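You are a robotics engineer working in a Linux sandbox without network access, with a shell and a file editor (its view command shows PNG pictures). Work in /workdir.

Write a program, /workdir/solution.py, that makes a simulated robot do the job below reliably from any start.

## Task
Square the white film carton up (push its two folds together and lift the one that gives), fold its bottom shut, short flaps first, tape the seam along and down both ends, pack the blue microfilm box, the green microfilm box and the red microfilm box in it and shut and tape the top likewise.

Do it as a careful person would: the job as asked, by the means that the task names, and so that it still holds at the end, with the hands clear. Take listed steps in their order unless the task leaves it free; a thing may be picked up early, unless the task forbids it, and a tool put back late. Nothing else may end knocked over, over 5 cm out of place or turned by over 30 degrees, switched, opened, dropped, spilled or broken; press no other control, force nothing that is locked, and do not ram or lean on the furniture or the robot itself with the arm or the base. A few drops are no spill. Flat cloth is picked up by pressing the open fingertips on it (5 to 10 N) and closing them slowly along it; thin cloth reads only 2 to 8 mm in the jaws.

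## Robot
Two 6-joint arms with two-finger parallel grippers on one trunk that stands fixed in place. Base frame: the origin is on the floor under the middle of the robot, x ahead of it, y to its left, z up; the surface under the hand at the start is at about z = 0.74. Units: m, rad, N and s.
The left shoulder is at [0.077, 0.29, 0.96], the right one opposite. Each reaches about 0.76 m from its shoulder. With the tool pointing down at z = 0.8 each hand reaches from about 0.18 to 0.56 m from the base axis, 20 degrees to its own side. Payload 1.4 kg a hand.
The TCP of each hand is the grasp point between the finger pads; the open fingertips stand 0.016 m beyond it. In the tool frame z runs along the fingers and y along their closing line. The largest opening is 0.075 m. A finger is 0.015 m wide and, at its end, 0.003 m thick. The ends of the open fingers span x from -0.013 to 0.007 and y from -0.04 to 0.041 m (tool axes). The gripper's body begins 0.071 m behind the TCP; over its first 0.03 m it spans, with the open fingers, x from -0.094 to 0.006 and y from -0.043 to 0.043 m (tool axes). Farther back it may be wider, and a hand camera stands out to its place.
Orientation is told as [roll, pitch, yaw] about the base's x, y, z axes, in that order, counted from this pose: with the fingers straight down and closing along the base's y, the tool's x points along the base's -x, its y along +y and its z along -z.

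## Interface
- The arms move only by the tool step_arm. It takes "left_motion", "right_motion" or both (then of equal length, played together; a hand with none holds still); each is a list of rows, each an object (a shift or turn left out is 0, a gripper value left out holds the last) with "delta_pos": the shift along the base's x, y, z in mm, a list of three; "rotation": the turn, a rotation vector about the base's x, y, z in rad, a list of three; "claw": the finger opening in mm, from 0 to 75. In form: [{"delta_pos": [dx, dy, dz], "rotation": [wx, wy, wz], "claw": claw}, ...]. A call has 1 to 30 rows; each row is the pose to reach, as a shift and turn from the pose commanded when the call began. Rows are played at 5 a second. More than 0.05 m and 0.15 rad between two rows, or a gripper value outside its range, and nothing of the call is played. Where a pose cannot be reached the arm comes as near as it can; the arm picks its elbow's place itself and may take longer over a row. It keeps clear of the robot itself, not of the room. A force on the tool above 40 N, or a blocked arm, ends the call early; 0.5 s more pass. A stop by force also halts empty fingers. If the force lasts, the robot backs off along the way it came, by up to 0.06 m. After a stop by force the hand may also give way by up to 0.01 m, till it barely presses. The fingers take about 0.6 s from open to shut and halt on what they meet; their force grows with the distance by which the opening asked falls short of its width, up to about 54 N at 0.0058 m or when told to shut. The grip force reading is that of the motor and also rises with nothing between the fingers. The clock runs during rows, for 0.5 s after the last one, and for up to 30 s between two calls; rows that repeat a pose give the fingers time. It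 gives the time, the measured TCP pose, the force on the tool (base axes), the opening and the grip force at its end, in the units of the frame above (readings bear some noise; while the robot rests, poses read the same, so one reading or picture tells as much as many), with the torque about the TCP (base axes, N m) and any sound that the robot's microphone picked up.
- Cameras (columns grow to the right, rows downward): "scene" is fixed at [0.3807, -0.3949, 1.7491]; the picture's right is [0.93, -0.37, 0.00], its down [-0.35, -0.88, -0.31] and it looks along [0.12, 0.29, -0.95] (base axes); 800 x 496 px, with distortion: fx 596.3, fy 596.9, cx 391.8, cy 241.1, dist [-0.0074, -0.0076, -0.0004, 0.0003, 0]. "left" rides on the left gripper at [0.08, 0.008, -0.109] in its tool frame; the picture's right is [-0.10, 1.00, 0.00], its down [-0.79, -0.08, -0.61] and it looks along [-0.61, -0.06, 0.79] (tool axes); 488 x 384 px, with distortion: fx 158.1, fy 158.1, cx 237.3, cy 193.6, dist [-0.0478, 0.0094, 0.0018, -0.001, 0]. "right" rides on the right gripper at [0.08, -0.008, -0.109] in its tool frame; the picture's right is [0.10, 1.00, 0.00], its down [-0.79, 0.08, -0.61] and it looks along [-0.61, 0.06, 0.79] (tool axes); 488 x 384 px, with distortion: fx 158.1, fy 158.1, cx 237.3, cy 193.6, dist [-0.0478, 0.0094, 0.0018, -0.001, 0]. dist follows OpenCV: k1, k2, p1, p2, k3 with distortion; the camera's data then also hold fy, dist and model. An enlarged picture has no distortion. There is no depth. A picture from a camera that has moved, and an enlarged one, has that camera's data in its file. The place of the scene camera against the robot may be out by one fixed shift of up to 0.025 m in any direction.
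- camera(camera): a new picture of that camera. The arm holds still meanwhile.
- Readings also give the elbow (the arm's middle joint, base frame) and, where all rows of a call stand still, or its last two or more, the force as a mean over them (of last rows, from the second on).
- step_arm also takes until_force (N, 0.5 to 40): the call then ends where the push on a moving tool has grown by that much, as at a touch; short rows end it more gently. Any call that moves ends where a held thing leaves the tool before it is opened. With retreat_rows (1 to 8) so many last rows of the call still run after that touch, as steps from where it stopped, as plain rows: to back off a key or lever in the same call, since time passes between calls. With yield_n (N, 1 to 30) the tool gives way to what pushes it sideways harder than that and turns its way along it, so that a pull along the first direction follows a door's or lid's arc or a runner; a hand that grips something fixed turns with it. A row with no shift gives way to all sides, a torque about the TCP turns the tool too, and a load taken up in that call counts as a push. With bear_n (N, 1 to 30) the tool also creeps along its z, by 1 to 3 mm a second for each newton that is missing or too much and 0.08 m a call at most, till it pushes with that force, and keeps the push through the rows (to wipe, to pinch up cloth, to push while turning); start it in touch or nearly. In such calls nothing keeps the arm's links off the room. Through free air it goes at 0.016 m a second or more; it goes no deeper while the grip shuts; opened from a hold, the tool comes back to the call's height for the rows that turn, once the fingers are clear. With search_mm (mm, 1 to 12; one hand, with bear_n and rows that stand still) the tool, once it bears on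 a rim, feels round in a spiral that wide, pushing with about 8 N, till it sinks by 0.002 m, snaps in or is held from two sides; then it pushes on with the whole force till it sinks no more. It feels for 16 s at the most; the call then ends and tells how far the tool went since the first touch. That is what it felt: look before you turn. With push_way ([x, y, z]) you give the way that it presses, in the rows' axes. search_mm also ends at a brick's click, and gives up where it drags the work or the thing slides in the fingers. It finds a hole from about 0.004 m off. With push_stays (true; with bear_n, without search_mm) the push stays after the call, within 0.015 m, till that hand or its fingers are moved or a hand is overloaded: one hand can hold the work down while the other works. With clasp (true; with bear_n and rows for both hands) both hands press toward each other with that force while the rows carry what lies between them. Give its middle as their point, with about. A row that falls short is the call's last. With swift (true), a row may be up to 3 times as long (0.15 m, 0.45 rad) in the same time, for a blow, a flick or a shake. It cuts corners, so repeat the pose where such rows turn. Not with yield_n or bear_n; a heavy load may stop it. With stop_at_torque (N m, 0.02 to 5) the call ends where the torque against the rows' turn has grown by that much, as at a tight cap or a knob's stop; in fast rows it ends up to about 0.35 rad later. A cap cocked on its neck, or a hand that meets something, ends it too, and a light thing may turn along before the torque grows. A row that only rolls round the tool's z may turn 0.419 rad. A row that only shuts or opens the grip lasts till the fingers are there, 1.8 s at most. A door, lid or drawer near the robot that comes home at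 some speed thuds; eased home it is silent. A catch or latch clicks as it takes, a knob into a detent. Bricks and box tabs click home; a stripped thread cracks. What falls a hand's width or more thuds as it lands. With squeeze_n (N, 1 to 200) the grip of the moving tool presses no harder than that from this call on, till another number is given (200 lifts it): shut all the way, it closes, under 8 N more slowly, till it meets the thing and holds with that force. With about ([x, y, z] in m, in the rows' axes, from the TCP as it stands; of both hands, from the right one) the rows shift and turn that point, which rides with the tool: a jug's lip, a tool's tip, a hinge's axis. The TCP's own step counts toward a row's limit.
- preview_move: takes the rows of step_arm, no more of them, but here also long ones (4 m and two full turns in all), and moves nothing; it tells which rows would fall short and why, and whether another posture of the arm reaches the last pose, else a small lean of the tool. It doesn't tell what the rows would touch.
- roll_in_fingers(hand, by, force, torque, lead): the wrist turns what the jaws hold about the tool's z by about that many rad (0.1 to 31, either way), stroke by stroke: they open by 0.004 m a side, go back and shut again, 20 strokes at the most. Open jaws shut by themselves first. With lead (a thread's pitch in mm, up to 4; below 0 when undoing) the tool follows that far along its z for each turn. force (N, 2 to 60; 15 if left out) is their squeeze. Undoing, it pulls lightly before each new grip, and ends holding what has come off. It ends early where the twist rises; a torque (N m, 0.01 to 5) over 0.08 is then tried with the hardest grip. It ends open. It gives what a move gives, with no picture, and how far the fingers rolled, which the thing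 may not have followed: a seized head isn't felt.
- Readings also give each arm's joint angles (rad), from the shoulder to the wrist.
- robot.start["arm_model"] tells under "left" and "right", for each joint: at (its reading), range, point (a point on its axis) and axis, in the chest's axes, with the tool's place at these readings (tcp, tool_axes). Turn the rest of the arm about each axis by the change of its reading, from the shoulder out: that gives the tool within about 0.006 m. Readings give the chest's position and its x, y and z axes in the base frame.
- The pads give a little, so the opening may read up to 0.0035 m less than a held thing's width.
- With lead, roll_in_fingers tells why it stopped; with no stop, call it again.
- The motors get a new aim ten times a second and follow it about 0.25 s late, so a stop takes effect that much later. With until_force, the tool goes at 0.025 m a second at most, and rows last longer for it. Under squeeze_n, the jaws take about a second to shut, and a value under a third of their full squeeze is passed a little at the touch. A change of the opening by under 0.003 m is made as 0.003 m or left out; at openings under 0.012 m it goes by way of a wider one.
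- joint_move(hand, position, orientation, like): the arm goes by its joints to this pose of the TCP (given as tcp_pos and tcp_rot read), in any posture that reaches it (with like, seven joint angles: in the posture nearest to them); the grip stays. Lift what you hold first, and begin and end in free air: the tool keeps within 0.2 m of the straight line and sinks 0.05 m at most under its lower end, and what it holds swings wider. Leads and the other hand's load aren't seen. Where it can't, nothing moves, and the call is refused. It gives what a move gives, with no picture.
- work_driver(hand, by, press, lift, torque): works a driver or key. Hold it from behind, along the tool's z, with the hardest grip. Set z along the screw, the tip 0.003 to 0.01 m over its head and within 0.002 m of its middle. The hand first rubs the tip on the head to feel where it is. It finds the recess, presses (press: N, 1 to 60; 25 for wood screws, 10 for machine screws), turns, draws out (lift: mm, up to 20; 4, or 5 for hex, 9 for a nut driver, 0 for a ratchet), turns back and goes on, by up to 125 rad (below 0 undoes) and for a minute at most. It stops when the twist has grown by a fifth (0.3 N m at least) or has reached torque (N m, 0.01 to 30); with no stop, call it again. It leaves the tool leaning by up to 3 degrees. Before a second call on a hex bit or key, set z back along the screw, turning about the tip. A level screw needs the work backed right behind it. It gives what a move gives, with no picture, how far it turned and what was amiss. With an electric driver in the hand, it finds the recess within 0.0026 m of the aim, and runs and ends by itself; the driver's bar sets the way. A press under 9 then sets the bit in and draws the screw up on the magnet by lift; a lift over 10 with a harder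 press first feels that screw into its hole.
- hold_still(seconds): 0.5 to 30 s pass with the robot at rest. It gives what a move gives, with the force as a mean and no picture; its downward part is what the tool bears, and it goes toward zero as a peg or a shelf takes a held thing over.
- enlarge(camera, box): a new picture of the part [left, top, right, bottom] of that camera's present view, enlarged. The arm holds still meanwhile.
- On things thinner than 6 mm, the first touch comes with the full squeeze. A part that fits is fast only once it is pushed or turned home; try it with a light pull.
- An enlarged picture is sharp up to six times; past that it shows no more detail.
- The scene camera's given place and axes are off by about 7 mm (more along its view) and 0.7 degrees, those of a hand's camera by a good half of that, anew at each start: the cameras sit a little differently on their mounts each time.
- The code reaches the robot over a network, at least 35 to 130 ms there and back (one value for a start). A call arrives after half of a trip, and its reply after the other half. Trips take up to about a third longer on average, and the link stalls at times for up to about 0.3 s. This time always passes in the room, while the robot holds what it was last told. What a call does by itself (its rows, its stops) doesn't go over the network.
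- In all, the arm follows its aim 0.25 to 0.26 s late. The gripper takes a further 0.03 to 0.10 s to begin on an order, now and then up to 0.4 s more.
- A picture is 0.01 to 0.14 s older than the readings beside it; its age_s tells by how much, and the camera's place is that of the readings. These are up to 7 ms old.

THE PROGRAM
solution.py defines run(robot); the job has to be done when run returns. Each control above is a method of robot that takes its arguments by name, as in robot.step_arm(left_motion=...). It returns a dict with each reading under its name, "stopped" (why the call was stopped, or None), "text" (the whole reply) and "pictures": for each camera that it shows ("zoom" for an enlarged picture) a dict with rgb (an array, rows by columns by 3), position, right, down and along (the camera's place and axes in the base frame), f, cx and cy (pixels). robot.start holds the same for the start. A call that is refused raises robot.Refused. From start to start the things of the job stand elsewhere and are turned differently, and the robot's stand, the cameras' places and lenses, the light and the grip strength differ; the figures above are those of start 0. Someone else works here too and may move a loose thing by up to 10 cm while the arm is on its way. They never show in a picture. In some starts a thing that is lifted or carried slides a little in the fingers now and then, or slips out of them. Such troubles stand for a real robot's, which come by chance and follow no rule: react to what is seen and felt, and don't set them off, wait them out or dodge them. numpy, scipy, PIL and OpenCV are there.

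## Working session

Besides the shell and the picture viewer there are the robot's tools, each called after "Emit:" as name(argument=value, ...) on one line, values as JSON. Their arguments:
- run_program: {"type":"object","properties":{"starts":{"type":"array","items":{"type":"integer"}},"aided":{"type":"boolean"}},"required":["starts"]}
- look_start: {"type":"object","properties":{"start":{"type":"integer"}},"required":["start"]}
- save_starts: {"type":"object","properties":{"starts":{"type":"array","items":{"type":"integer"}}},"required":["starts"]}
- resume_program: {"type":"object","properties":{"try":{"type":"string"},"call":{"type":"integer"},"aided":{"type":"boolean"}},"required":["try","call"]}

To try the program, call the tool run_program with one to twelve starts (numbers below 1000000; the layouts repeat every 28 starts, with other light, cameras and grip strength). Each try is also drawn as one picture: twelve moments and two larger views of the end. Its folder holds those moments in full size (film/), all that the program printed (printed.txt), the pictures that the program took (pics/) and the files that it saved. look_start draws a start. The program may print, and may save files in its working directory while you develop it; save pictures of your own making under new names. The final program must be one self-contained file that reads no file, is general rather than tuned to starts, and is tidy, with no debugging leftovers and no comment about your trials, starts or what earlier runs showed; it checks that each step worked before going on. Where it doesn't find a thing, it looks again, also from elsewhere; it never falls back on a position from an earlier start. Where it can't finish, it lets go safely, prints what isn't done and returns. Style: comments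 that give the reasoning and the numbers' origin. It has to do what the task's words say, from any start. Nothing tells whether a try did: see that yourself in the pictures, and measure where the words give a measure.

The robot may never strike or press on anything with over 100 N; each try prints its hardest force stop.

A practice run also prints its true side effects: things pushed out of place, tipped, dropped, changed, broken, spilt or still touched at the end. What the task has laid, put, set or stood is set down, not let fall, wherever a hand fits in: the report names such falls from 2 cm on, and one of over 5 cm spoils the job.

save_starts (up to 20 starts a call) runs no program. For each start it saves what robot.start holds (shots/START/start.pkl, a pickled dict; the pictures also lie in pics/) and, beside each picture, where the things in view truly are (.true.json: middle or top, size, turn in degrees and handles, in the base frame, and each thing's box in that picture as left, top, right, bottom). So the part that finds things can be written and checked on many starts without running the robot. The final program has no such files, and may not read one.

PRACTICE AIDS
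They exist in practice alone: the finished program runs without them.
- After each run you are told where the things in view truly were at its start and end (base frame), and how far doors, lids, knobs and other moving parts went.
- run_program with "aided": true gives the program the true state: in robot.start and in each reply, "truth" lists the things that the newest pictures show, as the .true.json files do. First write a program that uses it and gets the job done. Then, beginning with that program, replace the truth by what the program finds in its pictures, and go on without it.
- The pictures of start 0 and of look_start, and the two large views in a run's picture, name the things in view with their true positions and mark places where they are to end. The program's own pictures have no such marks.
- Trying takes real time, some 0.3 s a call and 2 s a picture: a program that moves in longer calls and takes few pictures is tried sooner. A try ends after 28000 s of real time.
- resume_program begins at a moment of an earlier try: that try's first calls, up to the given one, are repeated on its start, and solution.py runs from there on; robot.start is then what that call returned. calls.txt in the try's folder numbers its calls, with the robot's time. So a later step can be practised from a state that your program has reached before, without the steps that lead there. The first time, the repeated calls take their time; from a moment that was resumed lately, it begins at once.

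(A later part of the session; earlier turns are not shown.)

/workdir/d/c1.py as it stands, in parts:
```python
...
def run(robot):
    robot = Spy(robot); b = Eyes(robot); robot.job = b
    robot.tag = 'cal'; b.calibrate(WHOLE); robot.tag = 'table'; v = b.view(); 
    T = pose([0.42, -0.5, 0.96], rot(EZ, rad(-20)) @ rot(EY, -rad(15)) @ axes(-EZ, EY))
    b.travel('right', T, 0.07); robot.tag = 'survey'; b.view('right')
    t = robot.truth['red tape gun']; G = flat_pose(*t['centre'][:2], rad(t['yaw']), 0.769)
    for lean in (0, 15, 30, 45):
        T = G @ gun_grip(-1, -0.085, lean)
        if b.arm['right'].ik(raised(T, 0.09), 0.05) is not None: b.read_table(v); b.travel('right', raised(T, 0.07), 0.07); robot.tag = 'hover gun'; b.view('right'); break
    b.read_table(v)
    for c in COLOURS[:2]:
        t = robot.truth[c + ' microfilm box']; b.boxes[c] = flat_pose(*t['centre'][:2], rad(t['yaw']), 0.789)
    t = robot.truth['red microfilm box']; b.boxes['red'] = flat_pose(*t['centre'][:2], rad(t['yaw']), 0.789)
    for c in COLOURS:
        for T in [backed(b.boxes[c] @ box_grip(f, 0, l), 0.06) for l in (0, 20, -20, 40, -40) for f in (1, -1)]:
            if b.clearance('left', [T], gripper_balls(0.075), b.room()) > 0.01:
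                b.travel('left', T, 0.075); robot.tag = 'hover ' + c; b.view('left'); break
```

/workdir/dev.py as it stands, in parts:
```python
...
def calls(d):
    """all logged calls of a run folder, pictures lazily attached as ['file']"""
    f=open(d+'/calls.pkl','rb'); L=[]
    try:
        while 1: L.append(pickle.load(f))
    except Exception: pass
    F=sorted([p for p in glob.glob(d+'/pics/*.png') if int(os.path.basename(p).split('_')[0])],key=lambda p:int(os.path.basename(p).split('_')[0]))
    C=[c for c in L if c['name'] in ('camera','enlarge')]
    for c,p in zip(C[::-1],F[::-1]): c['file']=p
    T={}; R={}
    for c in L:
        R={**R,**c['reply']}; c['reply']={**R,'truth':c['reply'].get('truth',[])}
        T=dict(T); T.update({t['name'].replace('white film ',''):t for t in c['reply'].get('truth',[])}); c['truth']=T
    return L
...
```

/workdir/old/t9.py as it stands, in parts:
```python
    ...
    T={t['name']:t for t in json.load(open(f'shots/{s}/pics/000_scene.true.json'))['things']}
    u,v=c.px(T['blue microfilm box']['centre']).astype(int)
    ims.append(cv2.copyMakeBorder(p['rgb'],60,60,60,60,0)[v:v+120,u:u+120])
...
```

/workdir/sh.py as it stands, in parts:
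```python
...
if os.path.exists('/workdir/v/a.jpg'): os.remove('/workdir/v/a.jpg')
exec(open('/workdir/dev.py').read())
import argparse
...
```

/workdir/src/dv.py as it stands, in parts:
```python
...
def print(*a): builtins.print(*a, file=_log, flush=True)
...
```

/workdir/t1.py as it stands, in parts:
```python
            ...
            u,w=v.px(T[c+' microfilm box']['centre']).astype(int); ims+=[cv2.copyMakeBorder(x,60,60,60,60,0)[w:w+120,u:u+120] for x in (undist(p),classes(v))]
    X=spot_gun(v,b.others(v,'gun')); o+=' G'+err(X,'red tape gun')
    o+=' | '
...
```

```bash
cd /workdir && for f in old/e24.py old/e25.py old/t7.py old/t8.py old/t9.py; do echo "#### $f"; cut -c1-420 $f; done; python3 - <<'E'
exec(open('/workdir/dev.py').read())
print(open('/workdir/runs/051_start0/calls.txt').read()[:900])
for s in range(28):
    T={t['name'].replace('white film ',''):t for f in glob.glob(f'/workdir/shots/{s}/pics/*.true.json') for t in (lambda j: j if isinstance(j,list) else j.get('things',j))(json.load(open(f)))}
    g=lambda n:('(%.2f %.2f %4.0f)'%(*T[n]['centre'][:2],T[n]['yaw']) if n in T else '        ?       ')
    print(s,*[g(n) for n in ('carton','red tape gun','blue microfilm box','green microfilm box','red microfilm box','leaflet')])
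E
```

```text
#### old/e24.py
def run(robot):
    b=Dev(robot); h='right'; G=gun_grasp(1,-0.05); W=work_frame(b); aim,st,go=taper(b,h,G,W); b.world(); b.load[h]=carried(GUN,G)
    LH=lambda z: W@tip_pose([-0.045,0.06,z],holder(0,lean=30,pitch=15)[:3,:3]@rot(EZ,rad(-45)))
    b.travel('left',pose([0.3,0.42,1.0],DOWN),0.0)
    go(0.11,0.016,45,(0,4)); go(0.112,0.016,80,(0,3)); st('end')
    b.travel('left',LH(0.03),margin=0.02); st('left there')
    b.move('left',LH(0.0035),step=0.008); b.move('left',loaded(b.arm['left'],LH(0.0035),[(TIP,10*EZ)]),step=0.005,rest=2); jl(b,'left'); b.look()
    go(0.126,0.016,85,(0,1)); st('corner')
    go(0.136,0.003,90,(1,0)); st('corner')
    go(0.136,-0.008,95,(5,0)); st('corner')
    go(0.136,-0.03,95,(5,0)); st('down')
    go(0.136,-0.055,95,(5,0)); st('down')
    go(0.136,-0.055,80,(4,0)); st('tilt')
    go(0.14,-0.055,68,(4,0)); st('tilt')
    go(0.17,-0.055,70); st('off')
    b.move('left',[b.at('left'),LH(0.03)]); b.travel('left',pose([0.3,0.42,1.0],DOWN),0.07)
    go(0.2,0.0,40,step=0.03); go(0.2,0.1,15,step=0.03); go(-0.2,0.1,0,step=0.03); st('off')
    zoom_at(b,'scene',app(W,[0,0.0,-0.01]),100)
    b.world(); b.travel('left',W@holder(0.03,y=0.24,lean=70),0.07); zoom_at(b,'left',app(W,[0,0.12,-0.02]),90)
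#### old/e25.py
def run(robot):
    b=Dev(robot); W=work_frame(b); b.world()
    roll(b,moved(W,-EZ*0.202),(-0.055,0.152),0.0885,68,0.34)
    C=b.tube(); F=flat_pose(C[0,3],C[1,3],yaw_of(C)+np.pi/2,0.74)
    roll(b,F,(-0.038,0.098),0.0615,68,0.36)
#### old/t7.py
exec(open('dev.py').read())
G=gun_grip(1,-0.05)
def margin(h,T):
    q=A[h].ik(T,-1)
    return -99 if q is None else np.degrees(min((q-A[h].lo).min(),(A[h].hi-q).min(),q[2]-rad(20)))
def anchor(angle,lift,lean,pitch,turn,y):
    point, _, face = on_flap(EX, EX * WIDE, angle, 0.045)
    return tip_pose(point + face * lift + EY * y, leaning(-1, lean,pitch,turn))
def holder(angle, lift, lean,turn,y):
    point, _, face = on_flap(-EX, -EX * WIDE, angle, WIDE - 0.019)
    R = leaning(1, lean, np.interp(angle, [0, 90], [15, 0]), turn)
    return tip_pose(point + face * lift + EY * y, R, TIP - np.sign(R[0, 1]) * EY * 0.021)
def creaser(side, angle, lean,pitch):
    out = side * EY
    point, _, face = on_flap(out, out * LONG - EZ * CARD, angle, 0.06)
    return tip_pose(point + 0.0015 * face, leaning(side, lean, pitch), (-0.004, 0, 0.016))
def presser(height,g,x=-0.052):
    z = rot(EZ, rad(g)) @ rot(EX, -rad(49.5)) @ EY
    return tip_pose([x, 0.066, height], axes(z, EZ), (-0.006, 0, 0.016))
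fams={
'an':('right',lambda *p:[anchor(68,0.03,*p),anchor(68,0,*p),anchor(90,-0.01,*p)],list(itertools.product((10,20,30),(8,15,22),(0,-25),(-0.06,)))),
'ho':('left',lambda *p:[raised(holder(-10,0,*p),0.03),holder(45,0,*p),holder(90,0,*p),holder(90,0.03,*p)],list(itertools.product((28,34,40),(15,25,35),(0.075,0.09)))),
'cr':('right',lambda l,p:[creaser(-1,d,l,p) for d in (-25,0,50,105)],list(itertools.product((20,30,40),(10,20,30)))),
'pr':('right',lambda g:[presser(h,g) for h in (0.08,0)],[(8,),(0,),(-8,),(-14,)]),
'F':('left',lambda t:[backed(far_grip(0,t),0.06),far_grip(0,t),far_grip(35,t),far_grip(70,t),backed(far_grip(70,t),0.06)],[(80,),(70,),(60,)]),
'tp':('right',lambda :[gun_at(*a)@G for a in ((-0.17,-0.06,-25),(-0.13,-0.06,-25),(-0.13,0.02,-10),(0,0.016,15),(0.11,0.016,80),(0.13,-0.06,95),(0.19,-0.06,75))],[()]),
}
for cy,yaw in ((-0.14,8),(-0.16,8),(-0.16,4),(-0.18,4)):
    print(cy,yaw)
    Ws=[Carton(flat_pose(cx,cy,rad(yaw),TABLE),True,lower=lower).top() for lower in (OPEN,SHUT) for cx in (0.42,0.45,0.48)]
    for k,(h,f,P) in fams.items():
        M=[[round(min(margin(h,W@T) for T in f(*p))) for W in Ws] for p in P]
        o=sorted(range(len(P)),key=lambda i:-min(M[i]))
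        print('  ',k,*['%s %s'%(P[i],M[i]) for i in o[:3]])
#### old/t8.py
exec(open('dev.py').read())
gb=gripper_balls(0.07)
def truth(s): return {t['name'].replace('white film ',''):t for f in glob.glob(f'shots/{s}/pics/*.true.json') for t in (lambda j: j if isinstance(j,list) else j['things'])(json.load(open(f)))}
for s in range(28):
    T=truth(s); o=''
    for c in COLOURS:
        t=T[c+' microfilm box']; B=flat_pose(*t['centre'][:2],rad(t['yaw']),0.789); best=None
        for tilt in (0,10,-10,20,-20,30,-30):
            for lean in (0,15,-15,30,-30,45,-45,60,-60):
                for flip in (1,-1):
                    for x in (0,-0.025,0.025):
                        G=box_grip(flip,x,lean,tilt)
                        if best is None and A['left'].ik(B@G,0.06) is not None and A['left'].ik(backed(B@G,0.05),0.06) is not None and A['left'].ik(raised(B@G,0.02),0.06) is not None: best=(tilt,lean,flip,x)
        if best is None or best[0]!=0 or abs(best[1])>30: o+=' %s %s %s'%(t['centre'][:2],t['yaw'],best)
    if o: print(s,o)
#### old/t9.py
exec(open('dev.py').read())
ims=[]
for s in (0,6,17,22,25,10):
    p=loadpic(f'shots/{s}/pics/000_scene.png'); c=Cam(p)
    T={t['name']:t for t in json.load(open(f'shots/{s}/pics/000_scene.true.json'))['things']}
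    u,v=c.px(T['blue microfilm box']['centre']).astype(int)
    ims.append(cv2.copyMakeBorder(p['rgb'],60,60,60,60,0)[v:v+120,u:u+120])
mont(ims,'a.jpg',3,400)
1 3.8 s step_arm
2 8.4 s step_arm
3 8.4 s camera
4 11.7 s step_arm
5 12.8 s hold_still
6 12.8 s camera
7 14.8 s step_arm
8 15.9 s hold_still
9 15.9 s camera
10 18.8 s step_arm
11 19.8 s hold_still
12 19.9 s camera
13 24.1 s step_arm
14 30.9 s step_arm
15 32.2 s step_arm
16 33.3 s hold_still
17 33.3 s camera
18 36.8 s step_arm
19 37.8 s hold_still
20 37.9 s camera
21 39.5 s step_arm
22 40.6 s hold_still
23 40.6 s camera
24 44.5 s step_arm
25 44.5 s camera
26 48.2 s step_arm
27 48.2 s camera
28 53.4 s step_arm
29 53.5 s camera
30 57.9 s step_arm
31 57.9 s camera
32 61.8 s step_arm
33 61.9 s camera
34 68.2 s step_arm
35 68.2 s camera

0         ?                ?        (0.57 0.08  -43) (0.51 0.22 -129) (0.40 0.15   63)         ?       
1 (0.52 -0.16  -87)         ?        (0.51 0.20   26) (0.62 0.08   37) (0.64 0.27   75)         ?       
2 (0.47 -0.17  -50)         ?        (0.39 0.17  -16) (0.42 0.07  129) (0.54 0.17  -76)         ?       
3 (0.37 -0.09  -58)         ?        (0.31 0.27  -16) (0.41 0.14  -93) (0.56 0.23    4)         ?       
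4 (0.31 -0.17  -82)         ?        (0.31 0.07   -4) (0.44 0.08 -123) (0.44 0.24 -124)         ?       
5         ?                ?        (0.30 0.11   36) (0.40 0.16  -84) (0.57 0.19    3)         ?       
6 (0.49 -0.12  -90)         ?        (0.37 0.16   64) (0.55 0.17   91) (0.67 0.07   20)         ?       
7 (0.37 -0.15  -72)         ?        (0.43 0.12   46) (0.32 0.25  165) (0.44 0.23    8)         ?       
8 (0.41 -0.14  -84)         ?        (0.28 0.14  122) (0.42 0.06  -99) (0.53 0.11  148)         ?       
9 (0.51 -0.11  -86)         ?        (0.48 0.19   98) (0.59 0.16   83) (0.46 0.09   -6)         ?       
10 (0.47 -0.17  -88)         ?        (0.38 0.21 -123) (0.45 0.04    7) (0.60 0.20   44)         ?       
11         ?                ?        (0.46 0.03   70) (0.34 0.16   85) (0.55 0.15  163)         ?       
12         ?                ?        (0.31 0.13   71) (0.50 0.07   73) (0.30 0.02  179)         ?       
13 (0.47 -0.18  -75)         ?        (0.42 0.04 -108) (0.57 0.09  -91) (0.67 0.04  -72)         ?       
14 (0.54 -0.09 -106)         ?        (0.43 0.23  -90) (0.67 0.22  -40) (0.55 0.20  105)         ?       
15         ?                ?        (0.45 0.21  163) (0.49 0.06   91) (0.36 0.07 -162)         ?       
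16         ?                ?        (0.48 0.28   83) (0.29 0.12   18) (0.37 0.25  146)         ?       
17         ?                ?        (0.40 0.30  108) (0.37 0.15   35) (0.54 0.30  -79)         ?       
18 (0.49 -0.17  -90)         ?        (0.60 0.17  159) (0.37 0.09   62) (0.61 0.02   95)         ?       
19 (0.44 -0.18  -84)         ?        (0.41 0.16  -13) (0.46 0.03  -47) (0.57 0.23  107)         ?       
20         ?                ?        (0.41 0.16    9) (0.35 0.23    5) (0.56 0.25    4)         ?       
21 (0.35 -0.11  -98)         ?        (0.39 0.11 -151) (0.38 0.23   35) (0.53 0.06  -89)         ?       
22 (0.48 -0.10  -93)         ?        (0.55 0.13 -164) (0.41 0.16   96) (0.55 0.27 -142)         ?       
23 (0.44 -0.07  -77)         ?        (0.53 0.35   80) (0.47 0.18 -178) (0.66 0.26 -124)         ?       
24 (0.41 -0.16  -94)         ?        (0.30 0.18   11) (0.46 0.15 -100) (0.47 0.05    5)         ?       
25 (0.48 -0.15  -76)         ?        (0.49 0.07 -171) (0.48 0.19  109) (0.69 0.04 -100)         ?       
26         ?                ?        (0.31 0.17 -170) (0.46 0.26  -40) (0.50 0.15  162)         ?       
27 (0.47 -0.13  -98)         ?        (0.44 0.24  102) (0.55 0.08   19) (0.67 0.23   69)         ?       
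```

```bash
cd /workdir && cut -c1-330 old/e12.py; grep -h "gun" runs/05*/*.txt | head -5; ls runs/051_start0
```

```text
def up(T,z): return pose(T[:3,3]+EZ*z,T[:3,:3])
def clasp_pose(C, side, at, pitch0, gapw, beta=np.radians(58)):
    z = -side * EX * np.sin(beta) + pitch0 * np.cos(beta)
    return C @ tip_pose(side * EX * (0.1235 + gapw) + at, tool_R(z, pitch0), (-0.005, 0, 0.016))
def frame(b):
    b.look(); t=b.truth['carton']; y=np.radians(t['yaw']); c=np.array(t['centre']); c[2]=0.74
    u=np.array([np.cos(y),np.sin(y),0]); return c,u,np.cross(EZ,u),y
def opening(b):
    robot=b.robot
    b.swing(left=pose([0.25,0.35,1.02],DOWN),right=pose([0.25,-0.45,1.02],DOWN),claw={'left':0,'right':0})
    c,u,v,y=frame(b); Y=rot(EZ,y+np.pi/2)
    RL=Y@rot(EY,-0.5)@tool_R(-EZ,EY)
    RR=lambda t: Y@rot(EX,t)@rot(EY,-0.4)@DOWN
    TL=lambda a,z: tip_pose(c+u*0.0+v*a+EZ*z,RL); TR=lambda p,t: tip_pose(p,RR(t),(0,0.003,0.016))
    pr=c+u*0.293
    b.swing(left=TL(-0.11,0.15),right=TR(pr+EZ*0.14,0.25))
    b.go(left=TL(-0.11,0.025),right=TR(pr+u*0.01+EZ*0.03,0.25))
    b.go(left=TL(-0.11,0.0),right=TR(pr+u*0.01-EZ*0.008,0.25),step=0.004)
    zl=app(b.at('left'),[0,0,0.016])[2]-0.74; zr=app(b.at('right'),[0,0.003,0.016])[2]-0.74; print('touch',zl-0.0112,zr)
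    b.go(left=[TL(-0.11,zl+0.01),TL(-0.165,zl+0.01),TL(-0.165,zl-0.004)],step=0.01)
    b.go(left=TL(-0.134,zl-0.004),step=0.004)
    b.go(left=TL(-0.132,zl-0.02),right=TR(pr+u*0.01+EZ*(zr+0.002),0.25),step=0.004); b.rep(); b.state()
    c,u,v,y=frame(b); hinge=c+u*0.12+EZ*0.003
    def arc(d,r=None):
        a=np.radians(d); r=r or np.interp(d,[0,60],[0.155,0.155]); o=np.interp(d,[0,20],[-zr,0.004])
        return TR(hinge+r*(u*np.cos(a)+EZ*np.sin(a))+o*(u*np.sin(a)-EZ*np.cos(a)),np.interp(d,[0,50,90,170],[0.25,0.6,0.7,0.4]))
    b.go(right=arc(0),step=0.004)
    b.go(right=[arc(d) for d in np.arange(2,20,2)]); b.state()
    b.go(right=[arc(d) for d in np.arange(20,136,5)]); b.r=robot.hold_still(seconds=25); b.state('over')
    b.go(right=[arc(d) for d in np.arange(130,74,-5)]); b.go(right=arc(65,0.2)); b.state('off')
    T=b.cmd['left'].copy(); T[:3,3]+=EZ*0.04-v*0.02; b.go(left=T); b.go(left=pose(T[:3,3]-v*0.03+EZ*0.06,T[:3,:3])); b.state('free')
def stand(b):
    robot=b.robot
    c,u,v,y=frame(b)
    C=pose(c+EZ*0.0885,np.column_stack([u,v,EZ]))
    p0=np.radians(10); d=EY*np.cos(p0)-EZ*np.sin(p0); at=EZ*0.02-EY*0.02
    H=lambda C,g: dict(left=clasp_pose(C,-1,at,d,g),right=clasp_pose(C,1,at,d,g))
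    b.swing(left=pose([0.28,0.1,1.0],tool_R([0.45,-0.45,-0.77],[-1,0.6,0])))
    b.swing(**{h:up(T,0.09) for h,T in H(C,0.05).items()},claw={'left':60,'right':0})
    b.go(**H(C,0.04)); b.go(**H(C,0.0),step=0.01)
    b.go(**H(C,-0.026),step=0.004); b.rep(); b.state()
    def Ct(f):
        a=f*np.pi/2; R=rot(EZ,-np.pi/2+(y+np.pi/2)*(1-f))@rot(EX,-a)
        p=c+(np.array([0.42,-0.05,0.74])-c)*f
        return pose(p+EZ*(0.143*np.sin(a)+0.0885*np.cos(a)+0.03*min(1,f*5)),R)
    for f0,f1 in ((0,0.2),(0.2,0.4),(0.4,0.7),(0.7,1)):
        L=[H(Ct(f),-0.026) for f in np.linspace(f0,f1,8)[1:]]
        b.go(left=[x['left'] for x in L],right=[x['right'] for x in L]); b.state()
    b.go(**H(up(Ct(1),-0.022),-0.026),step=0.005); b.rep()
    b.go(**H(up(Ct(1),-0.03),0.0),step=0.005);b.go(**H(up(Ct(1),-0.03),0.03),step=0.01); b.state()
def run(robot):
    b=Bot(robot,START); stand(b)
{'name': 'red tape gun', 'centre': [0.519, -0.536, 0.769], 'size': [0.307, 0.125, 0.058], 'yaw': 32.0, 'tilt': 0, 'foot_top_z': [0.74, 0.798], 'handles': [[0.448, -0.6, 0.769]]}
{'name': 'red tape gun', 'centre': [0.428, -0.475, 0.769], 'size': [0.307, 0.125, 0.058], 'yaw': 17.0, 'tilt': 0, 'foot_top_z': [0.74, 0.798], 'handles': [[0.344, -0.52, 0.769]]}
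calls.pkl
calls.txt
film
film.png
log.txt
pics
printed.txt
solution.py
```

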